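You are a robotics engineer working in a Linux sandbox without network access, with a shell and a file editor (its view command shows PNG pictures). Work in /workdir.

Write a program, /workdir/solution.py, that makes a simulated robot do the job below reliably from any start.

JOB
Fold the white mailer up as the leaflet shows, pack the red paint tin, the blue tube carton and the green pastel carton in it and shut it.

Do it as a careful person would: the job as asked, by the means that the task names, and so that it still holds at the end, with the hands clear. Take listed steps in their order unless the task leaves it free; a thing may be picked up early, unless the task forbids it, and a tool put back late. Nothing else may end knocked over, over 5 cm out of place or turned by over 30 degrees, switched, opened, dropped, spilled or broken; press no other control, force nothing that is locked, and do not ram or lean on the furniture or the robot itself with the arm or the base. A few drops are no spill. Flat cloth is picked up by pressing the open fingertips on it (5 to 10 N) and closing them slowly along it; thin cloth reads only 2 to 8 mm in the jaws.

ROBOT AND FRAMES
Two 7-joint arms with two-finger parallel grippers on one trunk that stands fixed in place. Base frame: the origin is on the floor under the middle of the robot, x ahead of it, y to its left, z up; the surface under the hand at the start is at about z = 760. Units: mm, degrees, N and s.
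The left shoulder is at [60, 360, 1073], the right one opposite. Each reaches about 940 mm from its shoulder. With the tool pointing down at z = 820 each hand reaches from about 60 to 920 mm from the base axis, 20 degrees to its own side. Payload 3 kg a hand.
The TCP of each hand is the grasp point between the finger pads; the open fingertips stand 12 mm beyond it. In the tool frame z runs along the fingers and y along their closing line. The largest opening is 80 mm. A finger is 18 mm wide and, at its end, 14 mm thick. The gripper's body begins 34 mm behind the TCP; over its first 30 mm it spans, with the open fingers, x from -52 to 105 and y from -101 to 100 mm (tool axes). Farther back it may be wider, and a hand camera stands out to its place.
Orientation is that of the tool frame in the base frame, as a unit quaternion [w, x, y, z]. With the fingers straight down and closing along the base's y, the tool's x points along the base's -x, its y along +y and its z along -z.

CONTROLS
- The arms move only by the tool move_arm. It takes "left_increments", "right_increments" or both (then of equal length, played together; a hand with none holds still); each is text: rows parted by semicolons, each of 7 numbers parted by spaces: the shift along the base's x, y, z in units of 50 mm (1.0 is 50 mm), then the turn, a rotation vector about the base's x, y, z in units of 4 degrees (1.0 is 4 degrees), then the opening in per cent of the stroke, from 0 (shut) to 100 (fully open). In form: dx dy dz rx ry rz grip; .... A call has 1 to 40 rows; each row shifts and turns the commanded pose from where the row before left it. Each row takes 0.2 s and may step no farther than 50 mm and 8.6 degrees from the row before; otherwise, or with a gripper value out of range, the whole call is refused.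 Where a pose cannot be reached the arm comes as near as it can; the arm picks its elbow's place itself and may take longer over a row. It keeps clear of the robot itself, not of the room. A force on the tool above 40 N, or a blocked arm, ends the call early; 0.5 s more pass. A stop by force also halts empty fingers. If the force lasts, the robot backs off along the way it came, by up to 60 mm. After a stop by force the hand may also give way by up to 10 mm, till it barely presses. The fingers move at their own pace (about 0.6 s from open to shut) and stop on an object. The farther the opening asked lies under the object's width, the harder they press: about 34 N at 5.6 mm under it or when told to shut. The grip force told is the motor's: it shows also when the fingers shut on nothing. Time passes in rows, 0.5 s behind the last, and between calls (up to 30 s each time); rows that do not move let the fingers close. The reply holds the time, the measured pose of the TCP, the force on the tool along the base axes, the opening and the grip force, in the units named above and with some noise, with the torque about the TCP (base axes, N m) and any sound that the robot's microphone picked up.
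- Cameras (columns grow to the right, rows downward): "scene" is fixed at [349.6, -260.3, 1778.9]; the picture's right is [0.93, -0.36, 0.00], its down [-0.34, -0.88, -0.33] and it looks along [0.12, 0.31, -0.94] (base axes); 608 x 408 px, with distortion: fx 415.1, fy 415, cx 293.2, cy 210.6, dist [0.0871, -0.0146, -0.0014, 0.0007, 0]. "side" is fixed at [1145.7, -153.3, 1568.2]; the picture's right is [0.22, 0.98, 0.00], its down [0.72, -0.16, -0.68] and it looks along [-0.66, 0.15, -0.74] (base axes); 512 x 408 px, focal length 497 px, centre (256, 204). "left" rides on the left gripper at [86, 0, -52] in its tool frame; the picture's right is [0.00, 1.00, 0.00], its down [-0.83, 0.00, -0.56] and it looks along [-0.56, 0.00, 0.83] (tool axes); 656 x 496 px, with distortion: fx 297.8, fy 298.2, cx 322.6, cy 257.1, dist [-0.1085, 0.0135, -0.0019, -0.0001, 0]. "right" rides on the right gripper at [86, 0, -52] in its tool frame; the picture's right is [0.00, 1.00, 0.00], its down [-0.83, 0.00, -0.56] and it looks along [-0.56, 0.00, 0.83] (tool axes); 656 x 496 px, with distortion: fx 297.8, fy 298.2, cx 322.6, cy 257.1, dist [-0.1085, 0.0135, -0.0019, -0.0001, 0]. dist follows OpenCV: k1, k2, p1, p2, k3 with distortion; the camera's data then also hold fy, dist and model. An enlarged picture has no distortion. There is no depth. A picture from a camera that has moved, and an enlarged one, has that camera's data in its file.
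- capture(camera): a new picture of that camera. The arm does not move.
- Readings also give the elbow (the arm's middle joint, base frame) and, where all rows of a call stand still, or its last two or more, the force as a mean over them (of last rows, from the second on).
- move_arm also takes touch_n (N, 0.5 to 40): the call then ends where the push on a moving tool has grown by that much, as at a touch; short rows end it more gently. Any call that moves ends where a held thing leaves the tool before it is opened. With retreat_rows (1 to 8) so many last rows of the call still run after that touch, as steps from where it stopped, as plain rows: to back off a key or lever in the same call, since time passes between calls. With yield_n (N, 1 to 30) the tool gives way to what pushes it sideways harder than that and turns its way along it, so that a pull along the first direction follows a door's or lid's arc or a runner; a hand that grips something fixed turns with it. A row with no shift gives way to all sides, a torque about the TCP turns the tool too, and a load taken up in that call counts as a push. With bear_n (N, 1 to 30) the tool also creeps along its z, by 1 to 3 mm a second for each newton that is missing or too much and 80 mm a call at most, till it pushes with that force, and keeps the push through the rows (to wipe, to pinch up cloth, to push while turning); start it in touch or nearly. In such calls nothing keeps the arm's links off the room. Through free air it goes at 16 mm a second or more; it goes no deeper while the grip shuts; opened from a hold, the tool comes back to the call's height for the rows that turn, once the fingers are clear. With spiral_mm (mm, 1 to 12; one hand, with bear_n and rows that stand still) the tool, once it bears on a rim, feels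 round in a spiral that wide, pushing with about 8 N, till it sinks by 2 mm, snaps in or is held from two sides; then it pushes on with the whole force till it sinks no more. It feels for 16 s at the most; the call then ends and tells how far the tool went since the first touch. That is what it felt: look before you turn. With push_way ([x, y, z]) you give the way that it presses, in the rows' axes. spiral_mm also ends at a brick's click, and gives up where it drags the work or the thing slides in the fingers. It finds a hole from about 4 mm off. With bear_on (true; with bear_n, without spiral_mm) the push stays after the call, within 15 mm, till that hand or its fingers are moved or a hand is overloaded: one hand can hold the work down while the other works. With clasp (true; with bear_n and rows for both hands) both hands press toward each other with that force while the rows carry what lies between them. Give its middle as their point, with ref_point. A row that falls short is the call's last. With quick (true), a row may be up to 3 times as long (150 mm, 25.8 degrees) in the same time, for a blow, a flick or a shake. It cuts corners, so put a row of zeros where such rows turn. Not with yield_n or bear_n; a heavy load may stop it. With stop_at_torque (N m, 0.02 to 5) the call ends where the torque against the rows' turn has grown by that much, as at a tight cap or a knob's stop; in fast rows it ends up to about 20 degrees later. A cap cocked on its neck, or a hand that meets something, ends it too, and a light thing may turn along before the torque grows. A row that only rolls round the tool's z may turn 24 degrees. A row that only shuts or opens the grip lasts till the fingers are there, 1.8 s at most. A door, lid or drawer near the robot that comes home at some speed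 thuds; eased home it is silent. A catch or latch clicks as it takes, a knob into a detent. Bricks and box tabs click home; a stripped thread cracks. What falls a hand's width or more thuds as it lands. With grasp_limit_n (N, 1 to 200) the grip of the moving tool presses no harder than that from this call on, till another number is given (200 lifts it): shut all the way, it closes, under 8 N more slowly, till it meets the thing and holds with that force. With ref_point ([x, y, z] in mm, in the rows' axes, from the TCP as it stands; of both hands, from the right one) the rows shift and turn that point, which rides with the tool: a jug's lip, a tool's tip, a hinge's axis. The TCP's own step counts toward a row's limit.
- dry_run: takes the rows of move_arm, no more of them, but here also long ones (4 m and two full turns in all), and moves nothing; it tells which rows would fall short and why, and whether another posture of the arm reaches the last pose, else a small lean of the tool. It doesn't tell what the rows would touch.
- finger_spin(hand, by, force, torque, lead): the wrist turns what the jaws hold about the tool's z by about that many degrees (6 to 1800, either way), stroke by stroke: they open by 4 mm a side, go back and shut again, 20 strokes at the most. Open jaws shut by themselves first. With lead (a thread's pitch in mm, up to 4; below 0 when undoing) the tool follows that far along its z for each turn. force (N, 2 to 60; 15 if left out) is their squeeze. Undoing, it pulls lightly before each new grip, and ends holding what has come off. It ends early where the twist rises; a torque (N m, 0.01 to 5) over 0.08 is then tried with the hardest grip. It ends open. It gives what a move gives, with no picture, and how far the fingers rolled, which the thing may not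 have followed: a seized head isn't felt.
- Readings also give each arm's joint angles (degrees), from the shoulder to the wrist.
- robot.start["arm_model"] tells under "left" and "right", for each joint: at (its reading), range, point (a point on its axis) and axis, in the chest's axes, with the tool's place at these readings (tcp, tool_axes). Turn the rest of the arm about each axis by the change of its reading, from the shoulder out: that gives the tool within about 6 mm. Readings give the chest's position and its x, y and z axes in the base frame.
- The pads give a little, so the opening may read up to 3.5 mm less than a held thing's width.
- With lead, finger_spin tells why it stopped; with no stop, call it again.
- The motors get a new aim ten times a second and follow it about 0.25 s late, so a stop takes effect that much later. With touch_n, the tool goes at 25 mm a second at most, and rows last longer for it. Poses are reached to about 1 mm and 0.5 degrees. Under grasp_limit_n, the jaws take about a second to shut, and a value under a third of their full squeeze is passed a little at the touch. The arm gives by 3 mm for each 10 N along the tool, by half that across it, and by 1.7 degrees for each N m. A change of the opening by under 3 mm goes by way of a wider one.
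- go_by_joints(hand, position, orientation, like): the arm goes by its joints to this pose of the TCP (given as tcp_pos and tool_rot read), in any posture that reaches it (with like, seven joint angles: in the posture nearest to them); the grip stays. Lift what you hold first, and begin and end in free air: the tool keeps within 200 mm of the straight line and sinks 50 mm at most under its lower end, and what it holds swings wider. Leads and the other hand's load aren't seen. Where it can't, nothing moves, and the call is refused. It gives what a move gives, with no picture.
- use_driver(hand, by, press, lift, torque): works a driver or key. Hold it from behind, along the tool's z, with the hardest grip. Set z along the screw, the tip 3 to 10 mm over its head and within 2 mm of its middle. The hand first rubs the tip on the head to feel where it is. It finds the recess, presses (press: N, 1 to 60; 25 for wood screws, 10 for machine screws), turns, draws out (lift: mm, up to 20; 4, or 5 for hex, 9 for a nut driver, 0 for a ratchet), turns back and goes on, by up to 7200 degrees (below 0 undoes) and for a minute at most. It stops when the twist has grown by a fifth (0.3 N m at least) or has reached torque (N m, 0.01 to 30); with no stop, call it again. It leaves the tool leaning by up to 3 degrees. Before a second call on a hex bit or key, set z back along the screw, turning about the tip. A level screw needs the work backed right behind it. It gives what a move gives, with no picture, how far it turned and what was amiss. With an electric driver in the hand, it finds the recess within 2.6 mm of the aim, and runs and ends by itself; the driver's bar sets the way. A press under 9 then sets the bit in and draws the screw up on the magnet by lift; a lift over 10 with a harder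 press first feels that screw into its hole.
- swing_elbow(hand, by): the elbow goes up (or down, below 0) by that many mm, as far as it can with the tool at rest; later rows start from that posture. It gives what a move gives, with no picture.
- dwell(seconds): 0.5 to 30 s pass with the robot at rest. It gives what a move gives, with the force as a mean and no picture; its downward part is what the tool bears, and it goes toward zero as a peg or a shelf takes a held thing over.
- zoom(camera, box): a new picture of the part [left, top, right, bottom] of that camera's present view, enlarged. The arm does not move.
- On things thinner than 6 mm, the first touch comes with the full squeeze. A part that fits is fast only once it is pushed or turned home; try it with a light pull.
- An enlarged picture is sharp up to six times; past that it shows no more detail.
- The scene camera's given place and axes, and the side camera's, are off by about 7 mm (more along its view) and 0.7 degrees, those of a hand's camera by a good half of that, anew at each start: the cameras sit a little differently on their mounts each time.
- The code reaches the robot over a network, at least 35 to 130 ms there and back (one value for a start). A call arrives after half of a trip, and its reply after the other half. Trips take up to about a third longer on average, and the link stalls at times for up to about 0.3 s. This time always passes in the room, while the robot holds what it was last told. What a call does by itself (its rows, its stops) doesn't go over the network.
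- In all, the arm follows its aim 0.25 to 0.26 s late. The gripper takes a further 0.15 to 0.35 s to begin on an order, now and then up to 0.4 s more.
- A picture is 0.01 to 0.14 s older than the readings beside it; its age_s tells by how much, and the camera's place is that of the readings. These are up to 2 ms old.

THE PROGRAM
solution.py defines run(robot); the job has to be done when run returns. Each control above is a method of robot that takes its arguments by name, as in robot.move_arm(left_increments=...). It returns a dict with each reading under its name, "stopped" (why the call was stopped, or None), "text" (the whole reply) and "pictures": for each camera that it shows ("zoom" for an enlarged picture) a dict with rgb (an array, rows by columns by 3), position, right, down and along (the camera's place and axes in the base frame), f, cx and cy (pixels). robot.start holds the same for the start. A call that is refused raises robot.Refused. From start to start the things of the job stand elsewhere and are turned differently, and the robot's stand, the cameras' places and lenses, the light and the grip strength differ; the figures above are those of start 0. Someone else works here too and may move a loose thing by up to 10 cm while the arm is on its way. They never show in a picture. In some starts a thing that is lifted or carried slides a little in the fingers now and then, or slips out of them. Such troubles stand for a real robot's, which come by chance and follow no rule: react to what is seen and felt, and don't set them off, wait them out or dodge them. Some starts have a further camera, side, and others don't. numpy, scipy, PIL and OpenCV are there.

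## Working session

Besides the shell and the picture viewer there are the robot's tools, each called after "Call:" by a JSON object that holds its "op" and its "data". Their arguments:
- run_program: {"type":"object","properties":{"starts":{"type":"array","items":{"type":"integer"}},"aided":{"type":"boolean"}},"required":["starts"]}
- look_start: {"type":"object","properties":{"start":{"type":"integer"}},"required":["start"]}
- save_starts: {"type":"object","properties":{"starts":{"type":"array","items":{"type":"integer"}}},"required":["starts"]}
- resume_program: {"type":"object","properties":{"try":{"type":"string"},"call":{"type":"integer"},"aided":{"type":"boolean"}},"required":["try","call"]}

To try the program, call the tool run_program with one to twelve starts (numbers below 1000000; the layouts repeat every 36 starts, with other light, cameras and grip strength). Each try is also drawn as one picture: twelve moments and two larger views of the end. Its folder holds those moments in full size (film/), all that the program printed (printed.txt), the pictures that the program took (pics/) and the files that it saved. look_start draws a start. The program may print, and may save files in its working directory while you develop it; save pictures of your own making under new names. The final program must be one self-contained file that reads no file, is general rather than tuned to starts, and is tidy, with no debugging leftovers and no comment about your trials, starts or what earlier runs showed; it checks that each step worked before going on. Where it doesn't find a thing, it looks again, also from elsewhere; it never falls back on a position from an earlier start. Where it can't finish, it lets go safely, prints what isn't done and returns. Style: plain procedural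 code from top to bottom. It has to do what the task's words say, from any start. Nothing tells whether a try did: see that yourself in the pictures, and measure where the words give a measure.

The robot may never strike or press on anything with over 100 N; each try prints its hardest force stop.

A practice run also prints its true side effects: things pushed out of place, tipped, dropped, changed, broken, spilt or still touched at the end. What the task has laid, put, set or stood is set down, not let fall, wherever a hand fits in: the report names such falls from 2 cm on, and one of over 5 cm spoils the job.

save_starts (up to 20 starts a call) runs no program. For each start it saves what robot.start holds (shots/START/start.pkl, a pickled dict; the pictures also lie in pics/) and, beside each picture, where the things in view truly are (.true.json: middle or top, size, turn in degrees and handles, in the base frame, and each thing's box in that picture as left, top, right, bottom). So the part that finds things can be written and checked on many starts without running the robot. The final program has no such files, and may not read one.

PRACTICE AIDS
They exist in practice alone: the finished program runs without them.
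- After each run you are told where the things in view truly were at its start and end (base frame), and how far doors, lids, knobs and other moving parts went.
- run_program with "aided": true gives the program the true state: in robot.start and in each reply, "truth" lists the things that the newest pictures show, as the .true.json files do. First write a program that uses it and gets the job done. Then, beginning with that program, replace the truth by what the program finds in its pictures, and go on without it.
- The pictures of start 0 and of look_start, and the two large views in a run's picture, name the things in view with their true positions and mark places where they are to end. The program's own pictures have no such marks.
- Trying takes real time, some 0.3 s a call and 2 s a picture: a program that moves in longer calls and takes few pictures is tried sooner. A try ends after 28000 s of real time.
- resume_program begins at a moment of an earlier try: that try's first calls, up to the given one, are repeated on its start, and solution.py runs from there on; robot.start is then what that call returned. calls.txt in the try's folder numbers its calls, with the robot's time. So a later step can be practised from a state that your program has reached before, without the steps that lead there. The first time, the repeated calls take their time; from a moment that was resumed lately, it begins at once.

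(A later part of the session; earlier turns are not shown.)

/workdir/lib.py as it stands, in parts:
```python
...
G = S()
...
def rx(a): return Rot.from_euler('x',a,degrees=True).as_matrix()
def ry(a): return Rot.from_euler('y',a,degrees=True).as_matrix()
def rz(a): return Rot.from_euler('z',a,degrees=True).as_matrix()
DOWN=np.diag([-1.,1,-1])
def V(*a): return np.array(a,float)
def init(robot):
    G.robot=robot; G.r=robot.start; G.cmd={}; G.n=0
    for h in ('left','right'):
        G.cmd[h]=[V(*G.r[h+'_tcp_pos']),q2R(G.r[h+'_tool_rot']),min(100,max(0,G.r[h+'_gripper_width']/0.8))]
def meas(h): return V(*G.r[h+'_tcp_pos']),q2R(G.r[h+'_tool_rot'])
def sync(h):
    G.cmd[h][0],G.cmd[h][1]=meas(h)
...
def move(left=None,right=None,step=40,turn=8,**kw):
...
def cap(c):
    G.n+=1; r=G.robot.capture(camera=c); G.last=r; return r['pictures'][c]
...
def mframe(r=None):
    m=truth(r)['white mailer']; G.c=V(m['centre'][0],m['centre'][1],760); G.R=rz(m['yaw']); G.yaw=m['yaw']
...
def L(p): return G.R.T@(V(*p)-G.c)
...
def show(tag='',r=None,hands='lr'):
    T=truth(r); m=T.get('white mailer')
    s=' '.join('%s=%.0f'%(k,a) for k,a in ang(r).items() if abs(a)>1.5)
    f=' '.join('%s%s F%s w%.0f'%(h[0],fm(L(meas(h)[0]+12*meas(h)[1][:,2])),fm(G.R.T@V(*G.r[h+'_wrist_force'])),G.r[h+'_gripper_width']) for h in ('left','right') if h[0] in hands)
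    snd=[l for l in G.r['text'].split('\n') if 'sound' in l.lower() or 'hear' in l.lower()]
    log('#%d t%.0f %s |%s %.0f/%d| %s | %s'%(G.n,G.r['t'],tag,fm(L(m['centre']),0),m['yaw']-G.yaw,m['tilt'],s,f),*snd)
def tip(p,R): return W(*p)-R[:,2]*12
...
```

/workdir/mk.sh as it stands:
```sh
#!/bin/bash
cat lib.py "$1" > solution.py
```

```bash
cd /workdir; cat > e3.py <<'E'
def run(robot):
    init(robot); mframe()
    B=G.R@rz(90)@DOWN     # camera toward the front, closing along mailer x
    Rh=G.R@ry(15)@rz(180)@DOWN
    X=-45
    move(left=[(tip((X,-126,60),B),B,0)],right=[(tip((110,0,60),Rh),Rh,0)])
    move(left=[(tip((X,-126,5),B),B,0)],right=[(tip((110,0,8),Rh),Rh,0)])
    r=move(right=[(),()],bear_n=15,bear_on=True); show('hold')
    r=move(left=[(tip((X,-126,-5),B),)],step=2,touch_n=2); show('table',hands='l')
    z=L(meas('left')[0])[2]-12
    move(left=[(tip((X,-122,z+.6),B),)]); show('up',hands='l')
    r=move(left=[()]*8,bear_n=4,push_way=list(G.R[:,1])); show('edge')
    sync('left'); p=L(meas('left')[0]); y=p[1]; z=p[2]-12
    for a in (4,8,16,24):
        t=np.radians(a)
        r=move(left=[(tip((X,y+58.5*(1-np.cos(t)),z+58.5*np.sin(t)),B),)],step=2,bear_n=4,push_way=list(G.R[:,1])); show('arc %d'%a,hands='l')
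    cap('left'); sync('left')
    for yy in (-90,-63):
        move(left=[(tip((X,yy,25),B),)],step=8); show('sweep',hands='l')
    move(left=[(tip((X,-100,25),B),)],step=12); show('back',hands='l')
    for yy in (-53,-43,-33,-23):
        move(left=[(tip((X,yy,25),B),)],step=12); show('sweep',hands='l')
        move(left=[(tip((X,-90,25),B),)],step=16); show('back',hands='l')
    G.r=robot.dwell(seconds=5); show('dwell')
E
./mk.sh e3.py
```

```text
(no output)
```

Call:
{"op": "run_program", "data": {"starts": [0], "aided": true}}

```text
start 0: the program ran to its end; ended at 36 s after 23 calls; force stops 0; side effects: gift mailer right side is still touched; picture: runs/009_start0/film.png
truly, at the start (base frame, mm): white mailer middle [513.0, 66.0, 762.0], turned -82.0 degrees; red paint tin middle [487.0, 376.0, 769.0], turned -70.0 degrees; white mailer inside top [517.0, 67.0, 764.0], turned -82.0 degrees; blue tube carton middle [555.0, -341.0, 768.0], turned -64.0 degrees; green pastel carton middle [587.0, -187.0, 768.0], turned -100.0 degrees; white mailer right inner wall middle [539.0, -115.0, 763.0], turned to -0.0 degrees (shut 90.0, open 0.0); white mailer right wall top middle [535.0, -83.0, 763.0], turned to -0.0 degrees (shut 90.0, open 0.0); white mailer left inner wall middle [487.0, 247.0, 762.0], turned to -0.0 degrees (shut 90.0, open 0.0); white mailer left wall top middle [492.0, 216.0, 762.0], turned to -0.0 degrees (shut 90.0, open 0.0); white mailer left back ear middle [579.0, 185.0, 763.0], turned to 0.0 degrees (shut 90.0, open 0.0); white mailer left outer wall middle [497.0, 183.0, 762.0], turned to -0.0 degrees (shut 90.0, open 0.0); white mailer right outer wall middle [530.0, -51.0, 763.0], turned to -0.0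 degrees (shut 90.0, open 0.0); white mailer right back ear middle [610.0, -30.0, 763.0], turned to -0.0 degrees (shut 90.0, open 0.0); white mailer right front ear middle [447.0, -53.0, 762.0], turned to -0.0 degrees (shut 90.0, open 0.0); white mailer left lid wing middle [664.0, 187.0, 764.0], turned to 0.0 degrees (shut 90.0, open 0.0); white mailer left front ear middle [417.0, 162.0, 762.0], turned to 0.0 degrees (shut 90.0, open 0.0)
truly, at the end (base frame, mm): white mailer middle [520.0, 69.0, 762.0], turned -84.0 degrees; red paint tin middle [487.0, 376.0, 769.0], turned -70.0 degrees; white mailer inside top [524.0, 70.0, 763.0], turned -84.0 degrees; blue tube carton middle [555.0, -341.0, 768.0], turned -64.0 degrees; green pastel carton middle [587.0, -187.0, 768.0], turned -100.0 degrees; white mailer right outer wall middle [532.0, -48.0, 761.0], turned to -0.0 degrees (shut 90.0, open 0.0); white mailer right wall top middle [535.0, -81.0, 761.0], turned to 0.6 degrees (shut 90.0, open 0.0); white mailer front wall middle [437.0, 61.0, 762.0], turned to 0.5 degrees (shut 90.0, open 0.0); white mailer right inner wall middle [538.0, -113.0, 762.0], turned to 0.1 degrees (shut 90.0, open 0.0); white mailer left front ear middle [428.0, 169.0, 762.0], turned to 0.0 degrees (shut 90.0, open 0.0); white mailer right back ear middle [613.0, -30.0, 762.0], turned to 0.6 degrees (shut 90.0, open 0.0); white mailer right front ear middle [449.0, -47.0, 762.0], turned to 0.6 degrees (shut 90.0, open 0.0); white mailer left outer wall middle [508.0, 187.0, 762.0], turned to -0.1 degrees (shut 90.0, open 0.0); white mailer back wall middle [603.0, 78.0, 762.0], turned to 1.5 degrees (shut 90.0, open 0.0); white mailer left wall top middle [505.0, 220.0, 762.0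], turned to 0.0 degrees (shut 90.0, open 0.0); white mailer right lid wing middle [695.0, -12.0, 765.0], turned to 1.1 degrees (shut 90.0, open 0.0)
truly, parts that move: white mailer right inner wall turns from 90 (shut) to 0 (open) degrees: -0 at the start, -0 to 0.1 on the way, 0.1 at the end; white mailer right wall top turns from 90 (shut) to 0 (open) degrees: -0 at the start, -0 to 0.6 on the way, 0.6 at the end; white mailer left inner wall turns from 90 (shut) to 0 (open) degrees: -0 at the start, -0 to -0 on the way, 0 at the end; white mailer left wall top turns from 90 (shut) to 0 (open) degrees: -0 at the start, -0 to -0 on the way, 0 at the end; white mailer left back ear turns from 90 (shut) to 0 (open) degrees: 0 at the start, 0 to 0 on the way, -0 at the end; white mailer left outer wall turns from 90 (shut) to 0 (open) degrees: -0 at the start, -0.1 to -0 on the way, -0.1 at the end; white mailer right outer wall turns from 90 (shut) to 0 (open) degrees: -0 at the start, -0.1 to 4.8 on the way, -0 at the end; white mailer right back ear turns from 90 (shut) to 0 (open) degrees: -0 at the start, -0 to 4.4 on the way, 0.6 at the end
```

```bash
cd /workdir; ./lg 1
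```

```text
== /workdir/runs/009_start0
#3 t5 hold |(-1 1 1) 0/0|  | l(-45.3 -125.6 5.0) F(0.6 0.3 -0.6) w0 r(110.1 1.8 5.2) F(6.1 -4.4 18.9) w0
STOPPED stopped in row 4 (left hand): the force on the tool changed by as much as was asked; the commanded pose now li
#4 t7 table |(-1 1 1) 0/0|  | l(-44.9 -125.6 0.5) F(0.6 -0.5 0.3) w0
#5 t7 up |(-1 1 1) 0/0|  | l(-45.0 -122.1 1.4) F(-0.1 0.3 -0.6) w0
#6 t10 edge |(-2 2 1) 0/0|  | l(-45.2 -118.8 0.7) F(-1.2 -3.0 0.1) w0 r(109.8 2.3 5.2) F(3.6 -0.5 15.0) w0
#7 t11 arc 4 |(-2 3 3) -1/1| fw=2 | l(-45.2 -117.4 4.8) F(-1.1 -3.2 -0.2) w0
#8 t12 arc 8 |(-2 4 5) -1/2| fw=2 rbe=2 rfe=2 row=2 | l(-44.9 -116.2 9.0) F(-0.8 -2.2 -0.4) w0
#9 t14 arc 16 |(-2 6 9) -2/5| fw=5 rbe=4 rfe=4 rlw=3 row=5 | l(-45.1 -114.7 17.4) F(-1.2 -3.6 -0.4) w0
#10 t15 arc 24 |(-2 7 2) -2/0|  | l(-44.5 -111.2 25.3) F(-0.1 -0.3 -0.1) w0
#12 t16 sweep |(-2 7 2) -2/0|  | l(-45.1 -89.9 25.3) F(-0.1 -0.2 0.8) w0
#13 t18 sweep |(-2 7 2) -2/0|  | l(-44.3 -62.9 23.9) F(0.9 0.7 -0.7) w0
#14 t19 back |(-2 7 2) -2/0|  | l(-45.5 -100.4 24.4) F(1.3 0.4 -0.4) w0
#15 t20 sweep |(-2 7 2) -2/0|  | l(-44.5 -52.8 24.3) F(-0.1 -0.5 0.2) w0
#16 t22 back |(-2 7 2) -2/0|  | l(-44.9 -90.1 25.4) F(-0.4 -0.0 0.4) w0
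#17 t23 sweep |(-2 7 2) -2/0|  | l(-44.0 -45.2 25.2) F(0.3 -0.2 -0.4) w0
#18 t24 back |(-2 7 2) -2/0|  | l(-44.4 -91.1 24.8) F(-0.6 -0.3 -0.7) w0
#19 t26 sweep |(-2 7 2) -2/0|  | l(-44.0 -34.4 24.7) F(0.4 0.2 0.1) w0
#20 t27 back |(-2 7 2) -2/0|  | l(-44.4 -91.3 25.0) F(0.1 -0.3 -0.1) w0
#21 t29 sweep |(-2 7 2) -2/0|  | l(-43.6 -22.7 24.7) F(0.8 -0.6 -0.2) w0
#22 t30 back |(-2 7 2) -2/0|  | l(-45.5 -91.3 25.6) F(-0.4 0.3 -0.5) w0
#22 t36 dwell |(-2 7 2) -2/0|  | l(-45.5 -91.3 25.5) F(0.1 0.6 0.3) w0 r(108.7 3.3 5.3) F(1.6 1.1 14.6) w0
```

```bash
cd /workdir
cat > e3.py <<'E'
def run(robot):
    init(robot); mframe()
    B=G.R@rz(90)@DOWN     # camera toward the front, closing along mailer x
    Rh=G.R@rx(-18)@rz(270)@DOWN
    X=-45
    move(right=[(V(560,-200,1000),rz(100)@DOWN,100),(tip((10,10,100),Rh),Rh,100)],left=[(tip((X,-160,150),B),B,0)])
    move(left=[(tip((X,-126,5),B),B,0)],right=[(tip((10,10,8),Rh),Rh,100)])
    r=move(right=[(),()],bear_n=20,bear_on=True); show('hold')
    r=move(left=[(tip((X,-126,-5),B),)],step=2,touch_n=2); show('table',hands='l')
    z=L(meas('left')[0])[2]-12
    move(left=[(tip((X,-122,z+.6),B),)]); show('up',hands='l')
    r=move(left=[()]*8,bear_n=4,push_way=list(G.R[:,1])); show('edge')
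    sync('left'); p=L(meas('left')[0]); y=p[1]; z=p[2]-12
    for a in (4,8,16,24,32):
        t=np.radians(a)
        r=move(left=[(tip((X,y+58.5*(1-np.cos(t)),z+58.5*np.sin(t)),B),)],step=2,bear_n=4,push_way=list(G.R[:,1])); show('arc %d'%a,hands='l')
    cap('left'); sync('left')
    for yy in (-90,-63):
        move(left=[(tip((X,yy,25),B),)]+[()]*4,step=8); show('sweep',hands='l')
    move(left=[(tip((X,-110,25),B),)],step=12); show('back',hands='l')
    for yy in (-53,-43,-33):
        move(left=[(tip((X,yy,25),B),)]+[()]*4,step=12); show('sweep',hands='l')
        move(left=[(tip((X,-100,25),B),)],step=16); show('back',hands='l')
    G.r=robot.dwell(seconds=5); show('dwell')
E
./mk.sh e3.py
```

```text
(no output)
```

Call:
{"op": "run_program", "data": {"starts": [0], "aided": true}}

```text
start 0: the program ran to its end; ended at 33 s after 22 calls; force stops 1, the hardest at 40 N; side effects: gift mailer is still touched; picture: runs/010_start0/film.png
truly, at the start (base frame, mm): white mailer middle [513.0, 66.0, 762.0], turned -82.0 degrees; red paint tin middle [487.0, 376.0, 769.0], turned -70.0 degrees; white mailer inside top [517.0, 67.0, 764.0], turned -82.0 degrees; blue tube carton middle [555.0, -341.0, 768.0], turned -64.0 degrees; green pastel carton middle [587.0, -187.0, 768.0], turned -100.0 degrees; white mailer right inner wall middle [539.0, -115.0, 763.0], turned to -0.0 degrees (shut 90.0, open 0.0); white mailer right wall top middle [535.0, -83.0, 763.0], turned to -0.0 degrees (shut 90.0, open 0.0); white mailer left inner wall middle [487.0, 247.0, 762.0], turned to -0.0 degrees (shut 90.0, open 0.0); white mailer left wall top middle [492.0, 216.0, 762.0], turned to -0.0 degrees (shut 90.0, open 0.0); white mailer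 left back ear middle [579.0, 185.0, 763.0], turned to 0.0 degrees (shut 90.0, open 0.0); white mailer left outer wall middle [497.0, 183.0, 762.0], turned to -0.0 degrees (shut 90.0, open 0.0); white mailer right outer wall middle [530.0, -51.0, 763.0], turned to -0.0 degrees (shut 90.0, open 0.0); white mailer right back ear middle [610.0, -30.0, 763.0], turned to -0.0 degrees (shut 90.0, open 0.0); white mailer right front ear middle [447.0, -53.0, 762.0], turned to -0.0 degrees (shut 90.0, open 0.0); white mailer left lid wing middle [664.0, 187.0, 764.0], turned to 0.0 degrees (shut 90.0, open 0.0); white mailer left front ear middle [417.0, 162.0, 762.0], turned to 0.0 degrees (shut 90.0, open 0.0)
truly, at the end (base frame, mm): white mailer middle [514.0, 67.0, 761.0], turned -82.0 degrees; red paint tin middle [487.0, 376.0, 769.0], turned -70.0 degrees; white mailer inside top [518.0, 67.0, 763.0], turned -82.0 degrees; blue tube carton middle [555.0, -341.0, 768.0], turned -64.0 degrees; green pastel carton middle [587.0, -187.0, 768.0], turned -100.0 degrees; white mailer back wall middle [597.0, 78.0, 762.0], turned to 1.5 degrees (shut 90.0, open 0.0); white mailer front wall middle [432.0, 55.0, 762.0], turned to 0.4 degrees (shut 90.0, open 0.0); white mailer right outer wall middle [531.0, -50.0, 761.0], turned to 0.0 degrees (shut 90.0, open 0.0); white mailer right back ear middle [611.0, -29.0, 762.0], turned to -0.0 degrees (shut 90.0, open 0.0); white mailer left outer wall middle [498.0, 184.0, 762.0], turned to 0.1 degrees (shut 90.0, open 0.0); white mailer left front ear middle [418.0, 163.0, 762.0], turned to -0.0 degrees (shut 90.0, open 0.0); white mailer right front ear middle [448.0, -52.0, 762.0], turned to -0.0 degrees (shut 90.0, open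 0.0); white mailer left back ear middle [580.0, 186.0, 762.0], turned to -0.0 degrees (shut 90.0, open 0.0); white mailer right wall top middle [535.0, -83.0, 762.0], turned to -0.0 degrees (shut 90.0, open 0.0); white mailer lid middle [678.0, 90.0, 764.0], turned to -0.0 degrees (shut 90.0, open 0.0); white mailer left wall top middle [493.0, 216.0, 762.0], turned to -0.0 degrees (shut 90.0, open 0.0)
truly, parts that move: white mailer right inner wall turns from 90 (shut) to 0 (open) degrees: -0 at the start, -0 to -0 on the way, -0 at the end; white mailer right wall top turns from 90 (shut) to 0 (open) degrees: -0 at the start, -0 to -0 on the way, -0 at the end; white mailer left inner wall turns from 90 (shut) to 0 (open) degrees: -0 at the start, -0 to -0 on the way, -0 at the end; white mailer left wall top turns from 90 (shut) to 0 (open) degrees: -0 at the start, -0 to -0 on the way, -0 at the end; white mailer left back ear turns from 90 (shut) to 0 (open) degrees: 0 at the start, 0 to 0 on the way, -0 at the end; white mailer left outer wall turns from 90 (shut) to 0 (open) degrees: -0 at the start, -0 to 0.1 on the way, 0.1 at the end; white mailer right outer wall turns from 90 (shut) to 0 (open) degrees: -0 at the start, -0 to -0 on the way, 0 at the end; white mailer right back ear turns from 90 (shut) to 0 (open) degrees: -0 at the start, -0 to -0 on the way, -0 at the end
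```

```bash
cd /workdir; ./lg 1
```

```text
== /workdir/runs/010_start0
#3 t8 hold |(0 0 1) 0/0|  | l(-45.2 -128.4 5.6) F(-0.1 0.4 -0.5) w0 r(8.8 9.1 5.6) F(2.5 -0.1 16.9) w80
STOPPED stopped in row 5 (left hand): the force on the tool passed its limit at 40 N (the readings are from after the 
#4 t10 table |(0 0 1) 0/0|  | l(-44.8 -127.2 0.6) F(0.5 0.7 -0.8) w14
#5 t10 up |(0 0 1) 0/0|  | l(-44.4 -126.6 0.4) F(0.7 0.4 0.1) w0
#6 t12 edge |(0 1 1) 0/0|  | l(-45.1 -125.0 0.2) F(-1.5 -2.8 4.9) w0 r(8.8 9.1 5.9) F(0.0 0.0 0.6) w80
#7 t12 arc 4 |(0 1 1) 0/0|  | l(-45.1 -124.9 0.2) F(-0.7 0.1 0.5) w0
#8 t13 arc 8 |(0 1 2) 0/0|  | l(-44.5 -124.3 0.2) F(-0.4 0.3 -0.3) w0
#9 t14 arc 16 |(0 1 1) 0/0|  | l(-44.5 -124.4 1.7) F(-0.4 0.2 0.5) w0
#10 t15 arc 24 |(0 1 1) 0/0|  | l(-44.7 -123.3 1.5) F(-0.5 0.7 -0.1) w0
#11 t16 arc 32 |(0 1 1) 0/0|  | l(-44.7 -123.3 1.5) F(-0.2 0.2 0.0) w0
#13 t16 sweep |(0 1 1) 0/0|  | l(-44.7 -123.3 1.5) F(-0.1 -0.1 0.6) w0
#14 t17 sweep |(0 1 1) 0/0|  | l(-44.7 -123.3 1.5) F(0.5 -0.6 -0.8) w0
#15 t18 back |(0 1 1) 0/0|  | l(-45.5 -170.7 1.8) F(0.5 0.2 -0.1) w0
#16 t20 sweep |(0 1 1) 0/0|  | l(-44.4 -126.9 1.3) F(-0.1 -0.7 0.4) w0
#17 t21 back |(0 1 1) 0/0|  | l(-45.7 -174.3 3.2) F(-0.2 0.0 0.9) w0
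#18 t23 sweep |(-1 1 1) 0/0|  | l(-44.9 -126.7 2.5) F(0.1 -0.4 0.0) w0
#19 t24 back |(-1 1 1) 0/0|  | l(-45.7 -183.9 2.5) F(0.0 -0.5 1.3) w0
#20 t26 sweep |(-1 1 1) 0/0|  | l(-44.9 -127.0 2.3) F(-0.6 -0.4 0.3) w0
#21 t28 back |(-1 1 1) 0/0|  | l(-44.9 -192.8 2.0) F(0.3 -0.3 -0.2) w0
#21 t33 dwell |(-1 1 1) 0/0|  | l(-44.9 -192.9 1.7) F(-0.4 -0.5 0.4) w0 r(8.8 9.2 5.9) F(0.7 0.0 1.7) w80
```

View /workdir/runs/010_start0/film.png

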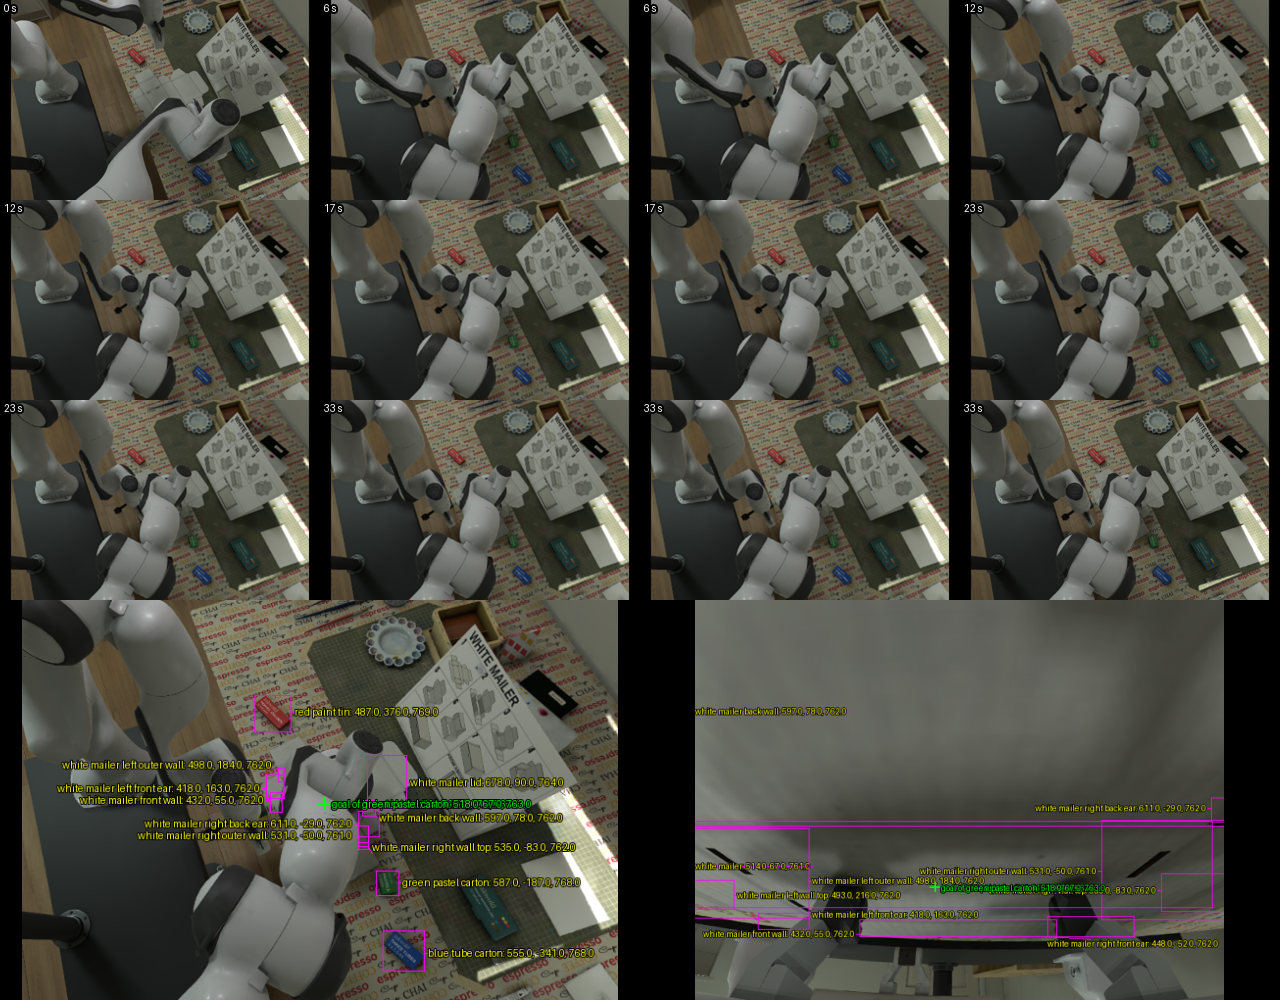

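```bash
cd /workdir
cat > e3.py <<'E'
def run(robot):
    init(robot); mframe()
    B=G.R@rx(8)@rz(90)@DOWN     # camera toward the front, closing along mailer x
    Rh=G.R@rx(-18)@rz(270)@DOWN
    X=-30
    move(right=[(tip((0,40,120),Rh),Rh,100)],left=[(tip((X,-160,120),B),B,0)])
    move(left=[(tip((X,-126,8),B),B,0)],right=[(tip((0,40,9),Rh),Rh,100)])
    r=move(right=[(),()],bear_n=20,bear_on=True); show('hold')
    r=move(left=[(tip((X,-126,-5),B),)],step=2,touch_n=2); show('table',hands='l')
    z=L(meas('left')[0]+12*B[:,2])[2]
    move(left=[(tip((X,-122,z+.4),B),)]); show('up',hands='l')
    r=move(left=[()]*8,bear_n=4,push_way=list(G.R[:,1])); show('edge')
    sync('left'); p=L(meas('left')[0]+12*B[:,2]); y=p[1]; z=p[2]
    for a in (8,16,24,32):
        t=np.radians(a)
        r=move(left=[(tip((X,y+58.5*(1-np.cos(t)),z+58.5*np.sin(t)),B),)],step=2,bear_n=4,push_way=list(G.R[:,1])); show('arc %d'%a,hands='l')
    cap('left'); sync('left')
    for yy in (-90,-63):
        move(left=[(tip((X,yy,25),B),)]+[()]*4,step=8); show('sweep',hands='l')
    move(left=[(tip((X,-110,25),B),)],step=12); show('back',hands='l')
    for yy in (-53,-43,-33):
        move(left=[(tip((X,yy,25),B),)]+[()]*4,step=12); show('sweep',hands='l')
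        move(left=[(tip((X,-100,25),B),)],step=16); show('back',hands='l')
    G.r=robot.dwell(seconds=5); show('dwell')
E
./mk.sh e3.py
```

```text
(no output)
```

Call:
{"op": "run_program", "data": {"starts": [3], "aided": true}}

```text
start 3: the program ran to its end; ended at 38 s after 21 calls; force stops 0; side effects: gift mailer is still touched; picture: runs/011_start3/film.png
truly, at the start (base frame, mm): white mailer middle [639.0, 137.0, 763.0], turned 167.0 degrees; red paint tin middle [583.0, 538.0, 769.0], turned 55.0 degrees; white mailer inside top [638.0, 133.0, 764.0], turned 167.0 degrees; blue tube carton middle [557.0, -331.0, 768.0], turned 46.0 degrees; green pastel carton middle [642.0, -192.0, 768.0], turned 151.0 degrees; white mailer tuck flap middle [583.0, -100.0, 762.0], turned to -0.0 degrees (shut 90.0, open 0.0); white mailer left lid wing middle [697.0, -47.0, 763.0], turned to 0.0 degrees (shut 90.0, open 0.0); white mailer lid middle [601.0, -24.0, 763.0], turned to -0.0 degrees (shut 90.0, open 0.0); white mailer right front ear middle [552.0, 242.0, 762.0], turned to -0.0 degrees (shut 90.0, open 0.0); white mailer right inner wall middle [461.0, 179.0, 762.0], turned to 0.1 degrees (shut 90.0, open 0.0); white mailer right lid wing middle [505.0, -2.0, 762.0], turned to 0.1 degrees (shut 90.0, open 0.0); white mailer left back ear middle [726.0, 32.0, 764.0], turned to 0.0 degrees (shut 90.0, open 0.0); white mailer right wall top middle [492.0, 172.0, 762.0], turned to 0.1 degrees (shut 90.0, open 0.0); white mailer back wall middle [620.0, 56.0, 763.0], turned to -0.0 degrees (shut 90.0, open 0.0); white mailer right outer wall middle [524.0, 164.0, 762.0], turned to 0.2 degrees (shut 90.0, open 0.0); watercolour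 set lid middle [835.0, -275.0, 779.0], turned to -0.0 degrees (shut 0.0, open 184.0)
truly, at the end (base frame, mm): white mailer middle [641.0, 140.0, 763.0], turned 167.0 degrees; red paint tin middle [583.0, 538.0, 769.0], turned 55.0 degrees; white mailer inside top [640.0, 136.0, 764.0], turned 167.0 degrees; blue tube carton middle [557.0, -331.0, 768.0], turned 46.0 degrees; green pastel carton middle [642.0, -192.0, 768.0], turned 151.0 degrees; white mailer back wall middle [622.0, 59.0, 763.0], turned to 0.2 degrees (shut 90.0, open 0.0); white mailer front wall middle [660.0, 221.0, 763.0], turned to 0.0 degrees (shut 90.0, open 0.0); white mailer left front ear middle [766.0, 195.0, 764.0], turned to -0.0 degrees (shut 90.0, open 0.0); white mailer left back ear middle [728.0, 35.0, 764.0], turned to -0.0 degrees (shut 90.0, open 0.0); white mailer right back ear middle [517.0, 85.0, 762.0], turned to 0.8 degrees (shut 90.0, open 0.0); white mailer lid middle [603.0, -21.0, 762.0], turned to -0.0 degrees (shut 90.0, open 0.0); white mailer left outer wall middle [756.0, 113.0, 764.0], turned to -0.0 degrees (shut 90.0, open 0.0); white mailer right outer wall middle [526.0, 167.0, 762.0], turned to 0.8 degrees (shut 90.0, open 0.0); white mailer right front ear middle [554.0, 245.0, 762.0], turned to 0.6 degrees (shut 90.0, open 0.0); white mailer left wall top middle [788.0, 106.0, 764.0], turned to -0.0 degrees (shut 90.0, open 0.0); white mailer left lid wing middle [699.0, -44.0, 764.0], turned to -0.0 degrees (shut 90.0, open 0.0)
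truly, parts that move: white mailer tuck flap turns from 90 (shut) to 0 (open) degrees: -0 at the start, -0 to -0 on the way, -0 at the end; white mailer left lid wing turns from 90 (shut) to 0 (open) degrees: 0 at the start, 0 to 0 on the way, -0 at the end; white mailer lid turns from 90 (shut) to 0 (open) degrees: -0 at the start, -0 to -0 on the way, -0 at the end; white mailer right front ear turns from 90 (shut) to 0 (open) degrees: -0 at the start, -0 to 0.6 on the way, 0.6 at the end; white mailer right inner wall turns from 90 (shut) to 0 (open) degrees: 0.1 at the start, 0.1 to 0.1 on the way, 0.1 at the end; white mailer right lid wing turns from 90 (shut) to 0 (open) degrees: 0.1 at the start, 0.1 to 0.2 on the way, 0.2 at the end; white mailer left back ear turns from 90 (shut) to 0 (open) degrees: 0 at the start, 0 to 0 on the way, -0 at the end; white mailer right wall top turns from 90 (shut) to 0 (open) degrees: 0.1 at the start, 0.1 to 0.1 on the way, 0.1 at the end
```

```bash
cd /workdir; ./lg 1
```

```text
== /workdir/runs/011_start3
#3 t5 hold |(-1 -2 3) 0/1|  | l(-31.4 -126.2 7.7) F(0.1 -0.4 -0.6) w0 r(-2.0 36.6 7.1) F(2.1 4.3 13.9) w80
STOPPED stopped in row 5 (left hand): the force on the tool changed by as much as was asked; the commanded pose now li
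#4 t7 table |(-1 -2 3) 0/1|  | l(-30.4 -125.4 3.8) F(-0.4 0.8 0.0) w0
#5 t8 up |(-1 -2 3) 0/1|  | l(-29.6 -122.1 4.1) F(0.3 -0.8 0.6) w0
#6 t10 edge |(-1 -2 3) 0/1|  | l(-29.8 -117.5 4.8) F(-0.4 -2.7 2.3) w0 r(-2.3 36.0 7.0) F(2.1 7.3 17.9) w80
#7 t11 arc 8 |(-1 -2 3) 0/1|  | l(-29.7 -110.6 11.6) F(-0.1 0.7 -0.8) w0
#8 t13 arc 16 |(-1 -2 3) 0/1|  | l(-29.8 -100.7 19.9) F(-0.7 0.2 -0.4) w0
#9 t14 arc 24 |(-1 -2 3) 0/1|  | l(-29.7 -89.7 27.2) F(-0.0 -0.4 -0.2) w0
#10 t16 arc 32 |(-1 -2 3) 0/1|  | l(-29.2 -77.3 34.8) F(-0.5 0.6 0.2) w0
#12 t18 sweep |(-1 -3 3) 0/1|  | l(-30.3 -90.2 24.2) F(0.7 -0.3 -0.6) w0
#13 t20 sweep |(-1 -3 3) 0/1|  | l(-31.0 -63.8 23.9) F(1.2 0.1 0.8) w0
#14 t21 back |(-1 -3 3) 0/1|  | l(-31.8 -110.4 23.8) F(0.0 0.7 -0.8) w0
#15 t24 sweep |(-1 -3 3) 0/1|  | l(-30.3 -52.5 24.9) F(0.3 0.1 -0.1) w0
#16 t25 back |(-1 -3 3) 0/1|  | l(-30.1 -100.6 23.9) F(-0.2 -0.1 -0.5) w0
#17 t27 sweep |(-1 -3 3) 0/1|  | l(-30.3 -43.1 25.2) F(-0.7 -0.2 0.1) w0
#18 t29 back |(-1 -3 3) 0/1|  | l(-30.1 -100.5 24.1) F(-0.4 0.0 0.2) w0
#19 t31 sweep |(-1 -3 3) 0/1|  | l(-29.7 -35.1 24.1) F(0.5 -6.7 -0.7) w0
#20 t33 back |(-1 -3 3) 0/1|  | l(-30.2 -99.7 24.1) F(-0.6 -0.9 0.1) w0
#20 t38 dwell |(-1 -3 3) 0/1|  | l(-30.7 -100.3 24.4) F(-1.1 -0.2 0.6) w0 r(-2.5 34.9 6.7) F(1.3 4.1 18.1) w80
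```

```bash
cd /workdir
sed -i 's/B=G.R@rx(8)@rz(90)@DOWN/B=G.R@rx(-2)@rz(90)@DOWN/; s/X=-30/X=55/; s/rx(-18)/rx(-22)/; s/(0,40,/(0,48,/g' e3.py; ./mk.sh e3.py
```

```text
(no output)
```

Call:
{"op": "run_program", "data": {"starts": [3], "aided": true}}

```text
start 3: the program ran to its end; ended at 39 s after 21 calls; force stops 1, the hardest at 41 N; side effects: gift mailer is still touched; picture: runs/012_start3/film.png
truly, at the start (base frame, mm): white mailer middle [639.0, 137.0, 763.0], turned 167.0 degrees; red paint tin middle [583.0, 538.0, 769.0], turned 55.0 degrees; white mailer inside top [638.0, 133.0, 764.0], turned 167.0 degrees; blue tube carton middle [557.0, -331.0, 768.0], turned 46.0 degrees; green pastel carton middle [642.0, -192.0, 768.0], turned 151.0 degrees; white mailer tuck flap middle [583.0, -100.0, 762.0], turned to -0.0 degrees (shut 90.0, open 0.0); white mailer left lid wing middle [697.0, -47.0, 763.0], turned to 0.0 degrees (shut 90.0, open 0.0); white mailer lid middle [601.0, -24.0, 763.0], turned to -0.0 degrees (shut 90.0, open 0.0); white mailer right front ear middle [552.0, 242.0, 762.0], turned to -0.0 degrees (shut 90.0, open 0.0); white mailer right inner wall middle [461.0, 179.0, 762.0], turned to 0.1 degrees (shut 90.0, open 0.0); white mailer right lid wing middle [505.0, -2.0, 762.0], turned to 0.1 degrees (shut 90.0, open 0.0); white mailer left back ear middle [726.0, 32.0, 764.0], turned to 0.0 degrees (shut 90.0, open 0.0); white mailer right wall top middle [492.0, 172.0, 762.0], turned to 0.1 degrees (shut 90.0, open 0.0); white mailer back wall middle [620.0, 56.0, 763.0], turned to -0.0 degrees (shut 90.0, open 0.0); white mailer right outer wall middle [524.0, 164.0, 762.0], turned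 to 0.2 degrees (shut 90.0, open 0.0); watercolour set lid middle [835.0, -275.0, 779.0], turned to -0.0 degrees (shut 0.0, open 184.0)
truly, at the end (base frame, mm): white mailer middle [643.0, 126.0, 763.0], turned 169.0 degrees; red paint tin middle [583.0, 538.0, 769.0], turned 55.0 degrees; white mailer inside top [642.0, 122.0, 764.0], turned 169.0 degrees; blue tube carton middle [557.0, -331.0, 768.0], turned 46.0 degrees; green pastel carton middle [642.0, -192.0, 768.0], turned 151.0 degrees; white mailer back wall middle [628.0, 44.0, 763.0], turned to 0.1 degrees (shut 90.0, open 0.0); white mailer right front ear middle [551.0, 226.0, 769.0], turned to 0.3 degrees (shut 90.0, open 0.0); white mailer front wall middle [658.0, 207.0, 770.0], turned to 14.2 degrees (shut 90.0, open 0.0); white mailer right back ear middle [521.0, 65.0, 762.0], turned to 0.8 degrees (shut 90.0, open 0.0); white mailer left back ear middle [735.0, 26.0, 764.0], turned to -0.0 degrees (shut 90.0, open 0.0); white mailer lid middle [613.0, -37.0, 763.0], turned to 0.2 degrees (shut 90.0, open 0.0); white mailer right outer wall middle [527.0, 148.0, 762.0], turned to 0.7 degrees (shut 90.0, open 0.0); white mailer left outer wall middle [759.0, 105.0, 764.0], turned to -0.2 degrees (shut 90.0, open 0.0); white mailer right wall top middle [495.0, 154.0, 762.0], turned to 0.1 degrees (shut 90.0, open 0.0); white mailer right lid wing middle [516.0, -19.0, 762.0], turned to 0.6 degrees (shut 90.0, open 0.0); white mailer left lid wing middle [710.0, -55.0, 764.0], turned to 0.4 degrees (shut 90.0, open 0.0)
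truly, parts that move: white mailer tuck flap turns from 90 (shut) to 0 (open) degrees: -0 at the start, -0 to -0 on the way, -0 at the end; white mailer left lid wing turns from 90 (shut) to 0 (open) degrees: 0 at the start, 0 to 0.4 on the way, 0.4 at the end; white mailer lid turns from 90 (shut) to 0 (open) degrees: -0 at the start, -0 to 0.2 on the way, 0.2 at the end; white mailer right front ear turns from 90 (shut) to 0 (open) degrees: -0 at the start, -0 to 0.3 on the way, 0.3 at the end; white mailer right inner wall turns from 90 (shut) to 0 (open) degrees: 0.1 at the start, 0.1 to 0.1 on the way, 0.1 at the end; white mailer right lid wing turns from 90 (shut) to 0 (open) degrees: 0.1 at the start, 0.1 to 0.6 on the way, 0.6 at the end; white mailer left back ear turns from 90 (shut) to 0 (open) degrees: 0 at the start, 0 to 0 on the way, -0 at the end; white mailer right wall top turns from 90 (shut) to 0 (open) degrees: 0.1 at the start, 0.1 to 0.1 on the way, 0.1 at the end
```

```bash
cd /workdir; ./lg 1
```

```text
== /workdir/runs/012_start3
#3 t5 hold |(-1 -2 3) 0/1|  | l(54.1 -127.4 7.9) F(-0.6 0.1 -0.1) w0 r(-1.8 43.6 6.7) F(1.4 5.1 14.3) w80
STOPPED stopped in row 6 (left hand): the force on the tool changed by as much as was asked; the commanded pose now li
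#4 t7 table |(-2 -4 3) 0/1|  | l(55.4 -126.3 0.7) F(0.3 0.2 0.6) w0
#5 t8 up |(-2 -5 3) 0/1|  | l(55.3 -125.9 0.9) F(1.1 -6.9 0.0) w0
#6 t10 edge |(-2 -5 3) 0/1|  | l(55.4 -125.9 1.0) F(1.7 -4.5 -0.2) w0 r(-2.2 42.1 7.0) F(1.6 5.7 17.7) w80
#7 t12 arc 8 |(-2 -4 5) 0/3| bw=3 | l(55.2 -125.6 8.7) F(1.6 -4.2 -1.0) w0
#8 t13 arc 16 |(-1 -3 7) 0/5| bw=5 fw=2 | l(54.9 -125.2 16.1) F(0.2 -4.5 -1.0) w0
#9 t15 arc 24 |(-1 -3 9) 0/7| bw=7 fw=3 row=2 | l(55.1 -124.2 23.9) F(1.6 -3.6 -0.7) w0
#10 t16 arc 32 |(-1 -3 11) 0/9| bw=9 fw=4 row=2 | l(55.2 -123.1 31.7) F(-0.8 -4.9 0.1) w0
STOPPED stopped in row 7 (left hand): the force on the tool passed its limit at 41 N (the readings are from after the 
#12 t18 sweep |(-5 9 3) 3/1| fw=14 | l(53.6 -104.3 32.8) F(0.6 -0.3 0.1) w0
#13 t21 sweep |(-6 9 3) 3/1| fw=14 | l(55.3 -65.0 26.1) F(-0.4 -0.2 -1.0) w0
#14 t22 back |(-6 10 3) 3/1| fw=14 | l(54.2 -110.8 24.8) F(0.3 -0.1 0.6) w0
#15 t24 sweep |(-6 10 3) 3/1| fw=14 | l(55.9 -52.8 25.2) F(-0.5 0.1 0.3) w0
#16 t25 back |(-6 10 3) 3/1| fw=14 | l(55.5 -100.6 25.4) F(0.4 -0.2 0.9) w0
#17 t28 sweep |(-6 10 3) 3/1| fw=14 | l(55.6 -43.1 25.6) F(0.5 -0.3 0.0) w0
#18 t29 back |(-6 10 3) 2/1| fw=14 | l(55.7 -100.2 24.9) F(-0.7 0.8 -0.4) w0
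#19 t32 sweep |(-6 10 3) 2/1| fw=14 | l(56.8 -33.4 24.8) F(0.4 1.0 -0.6) w0
#20 t33 back |(-6 10 3) 2/1| fw=14 | l(55.2 -100.6 25.1) F(-0.2 -0.5 -0.8) w0
#20 t39 dwell |(-6 10 3) 2/1| fw=14 | l(55.1 -100.6 25.3) F(-1.1 -0.2 0.6) w0 r(-7.1 49.5 7.5) F(1.2 0.6 2.4) w80
```

```bash
cd /workdir; cat > e3.py <<'E'
def mean(tag,n=1.5):
    G.r=G.robot.dwell(seconds=n); G.n+=1; show(tag,hands='l')
def run(robot):
    init(robot); mframe()
    B=G.R@rx(-1)@rz(90)@DOWN
    B2=G.R@rx(15)@rz(90)@DOWN
    Rh=G.R@rx(-25)@rz(270)@DOWN
    X=55
    move(right=[(tip((0,14,120),Rh),Rh,100)],left=[(tip((X,-160,120),B),B,0)])
    move(left=[(tip((X,-131,6),B),B,0)],right=[(tip((0,14,10),Rh),Rh,100)])
    r=move(right=[(),()],bear_n=20,bear_on=True); show('hold'); mframe()
    r=move(left=[(tip((X,-126,-5),B),)],step=2,touch_n=2); show('table',hands='l')
    z=L(meas('left')[0]+12*B[:,2])[2]
    move(left=[(tip((X,-122.5,z+.3),B),)]); show('up',hands='l')
    r=move(left=[()]*6,bear_n=4,push_way=list(G.R[:,1])); show('edge')
    sync('left'); p=L(meas('left')[0]+12*B[:,2]); y=p[1]; z=p[2]
    P=lambda a:(tip((X,y+58.5*(1-np.cos(np.radians(a))),z+58.5*np.sin(np.radians(a))),B),)
    for a in (12,24,36,48,60):
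        r=move(left=[P(a-8),P(a-4),P(a),(),(),()],step=3,bear_n=4,push_way=list(G.R[:,1])); show('arc %d'%a,hands='l')
    cap('left'); sync('left')
    move(left=[(tip((X,-80,30),B2),B2)],step=4); mean('under')
    move(left=[(tip((X,-115,25),B2),)],step=12); show('back',hands='l')
    for yy in (-63,-53,-43,-33):
        move(left=[(tip((X,yy,25),B2),)],step=10); mean('sweep')
        move(left=[(tip((X,-108,25),B2),)],step=16); show('back',hands='l')
    mean('dwell',4)
E
./mk.sh e3.py
```

```text
(no output)
```

Call:
{"op": "run_program", "data": {"starts": [3], "aided": true}}

```text
start 3: the program ran to its end; ended at 54 s after 28 calls; force stops 0; side effects: gift mailer is still touched; picture: runs/013_start3/film.png
truly, at the start (base frame, mm): white mailer middle [639.0, 137.0, 763.0], turned 167.0 degrees; red paint tin middle [583.0, 538.0, 769.0], turned 55.0 degrees; white mailer inside top [638.0, 133.0, 764.0], turned 167.0 degrees; blue tube carton middle [557.0, -331.0, 768.0], turned 46.0 degrees; green pastel carton middle [642.0, -192.0, 768.0], turned 151.0 degrees; white mailer tuck flap middle [583.0, -100.0, 762.0], turned to -0.0 degrees (shut 90.0, open 0.0); white mailer left lid wing middle [697.0, -47.0, 763.0], turned to 0.0 degrees (shut 90.0, open 0.0); white mailer lid middle [601.0, -24.0, 763.0], turned to -0.0 degrees (shut 90.0, open 0.0); white mailer right front ear middle [552.0, 242.0, 762.0], turned to -0.0 degrees (shut 90.0, open 0.0); white mailer right inner wall middle [461.0, 179.0, 762.0], turned to 0.1 degrees (shut 90.0, open 0.0); white mailer right lid wing middle [505.0, -2.0, 762.0], turned to 0.1 degrees (shut 90.0, open 0.0); white mailer left back ear middle [726.0, 32.0, 764.0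], turned to 0.0 degrees (shut 90.0, open 0.0); white mailer right wall top middle [492.0, 172.0, 762.0], turned to 0.1 degrees (shut 90.0, open 0.0); white mailer back wall middle [620.0, 56.0, 763.0], turned to -0.0 degrees (shut 90.0, open 0.0); white mailer right outer wall middle [524.0, 164.0, 762.0], turned to 0.2 degrees (shut 90.0, open 0.0); watercolour set lid middle [835.0, -275.0, 779.0], turned to -0.0 degrees (shut 0.0, open 184.0)
truly, at the end (base frame, mm): white mailer middle [643.0, 141.0, 763.0], turned 167.0 degrees; red paint tin middle [583.0, 538.0, 769.0], turned 55.0 degrees; white mailer inside top [642.0, 137.0, 764.0], turned 167.0 degrees; blue tube carton middle [557.0, -331.0, 768.0], turned 46.0 degrees; green pastel carton middle [642.0, -192.0, 768.0], turned 151.0 degrees; white mailer right front ear middle [556.0, 246.0, 762.0], turned to 0.4 degrees (shut 90.0, open 0.0); white mailer back wall middle [623.0, 60.0, 763.0], turned to 0.1 degrees (shut 90.0, open 0.0); white mailer front wall middle [662.0, 222.0, 763.0], turned to 0.4 degrees (shut 90.0, open 0.0); white mailer right outer wall middle [528.0, 168.0, 762.0], turned to 0.8 degrees (shut 90.0, open 0.0); white mailer left outer wall middle [757.0, 114.0, 764.0], turned to -0.0 degrees (shut 90.0, open 0.0); white mailer right back ear middle [518.0, 86.0, 761.0], turned to 0.7 degrees (shut 90.0, open 0.0); white mailer left back ear middle [729.0, 37.0, 764.0], turned to -0.0 degrees (shut 90.0, open 0.0); white mailer right wall top middle [496.0, 176.0, 762.0], turned to 0.1 degrees (shut 90.0, open 0.0); white mailer left front ear middle [767.0, 196.0, 764.0], turned to -0.0 degrees (shut 90.0, open 0.0); white mailer lid middle [605.0, -20.0, 762.0], turned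 to -0.0 degrees (shut 90.0, open 0.0); white mailer left wall top middle [789.0, 107.0, 764.0], turned to -0.0 degrees (shut 90.0, open 0.0)
truly, parts that move: white mailer tuck flap turns from 90 (shut) to 0 (open) degrees: -0 at the start, -0 to -0 on the way, -0 at the end; white mailer left lid wing turns from 90 (shut) to 0 (open) degrees: 0 at the start, 0 to 0 on the way, 0 at the end; white mailer lid turns from 90 (shut) to 0 (open) degrees: -0 at the start, -0 to -0 on the way, -0 at the end; white mailer right front ear turns from 90 (shut) to 0 (open) degrees: -0 at the start, -0 to 0.4 on the way, 0.4 at the end; white mailer right inner wall turns from 90 (shut) to 0 (open) degrees: 0.1 at the start, 0.1 to 0.1 on the way, 0.1 at the end; white mailer right lid wing turns from 90 (shut) to 0 (open) degrees: 0.1 at the start, 0.1 to 0.1 on the way, 0.1 at the end; white mailer left back ear turns from 90 (shut) to 0 (open) degrees: 0 at the start, 0 to 0 on the way, -0 at the end; white mailer right wall top turns from 90 (shut) to 0 (open) degrees: 0.1 at the start, 0.1 to 0.2 on the way, 0.1 at the end
```

```bash
cd /workdir; ./lg 1
```

```text
== /workdir/runs/013_start3
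#3 t6 hold |(-2 -1 3) 0/1|  | l(54.2 -131.8 5.5) F(0.9 -1.0 -0.5) w0 r(-1.1 10.0 8.1) F(1.7 4.3 12.7) w80
STOPPED stopped in row 6 (left hand): the force on the tool changed by as much as was asked; the commanded pose now li
#4 t7 table |(-1 -2 3) 0/1|  | l(55.9 -127.4 0.6) F(1.3 0.3 -0.2) w0
#5 t8 up |(-1 -2 3) 0/1|  | l(55.8 -124.4 1.3) F(0.8 -3.3 -0.1) w0
#6 t10 edge |(-1 -2 3) 0/1|  | l(55.7 -124.5 1.0) F(2.0 -3.7 0.9) w0 r(0.0 9.7 7.6) F(2.8 5.8 19.3) w80
#7 t12 arc 12 |(-1 -2 3) 0/1|  | l(55.0 -119.2 12.8) F(0.1 -0.4 -1.5) w0
#8 t14 arc 24 |(-1 -2 3) 0/1|  | l(54.9 -100.0 24.2) F(-0.4 0.6 0.4) w0
#9 t17 arc 36 |(-1 -2 3) 0/1|  | l(54.8 -79.7 34.4) F(0.5 0.2 -1.5) w0
#10 t19 arc 48 |(-0 -3 3) 0/1|  | l(55.2 -56.5 43.5) F(-0.7 -0.7 -0.4) w0
#11 t21 arc 60 |(-0 -3 3) 0/1|  | l(55.0 -32.5 51.2) F(-0.2 0.3 -0.6) w0
#14 t27 under |(-1 -3 3) 0/1|  | l(54.6 -79.0 30.9) F(0.1 0.6 -0.8) w0
#15 t28 back |(-1 -3 3) 0/1|  | l(55.2 -114.0 25.5) F(-0.2 0.4 0.5) w0
#17 t32 sweep |(-1 -3 3) 0/1|  | l(55.1 -62.8 24.9) F(-0.3 -0.1 -0.4) w0
#18 t33 back |(-1 -3 3) 0/1|  | l(55.7 -106.9 26.4) F(0.1 0.3 -0.1) w0
#20 t37 sweep |(-1 -3 3) 0/1|  | l(55.0 -52.9 25.6) F(-0.3 0.5 -0.9) w0
#21 t38 back |(-1 -3 3) 0/1|  | l(55.3 -107.3 25.3) F(-0.1 -0.9 0.9) w0
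#23 t42 sweep |(-1 -3 3) 0/1|  | l(56.0 -42.5 25.4) F(0.8 0.7 -0.8) w0
#24 t44 back |(-1 -3 3) 0/1|  | l(56.3 -106.8 25.0) F(0.8 -0.4 0.3) w0
#26 t48 sweep |(-1 -3 3) 0/1|  | l(55.5 -33.2 24.6) F(-0.7 0.2 -0.6) w0
#27 t50 back |(-1 -3 3) 0/1|  | l(55.3 -107.0 26.3) F(-0.1 0.4 0.6) w0
#28 t54 dwell |(-1 -3 3) 0/1|  | l(55.3 -107.1 26.2) F(0.7 -0.2 -0.4) w0
```

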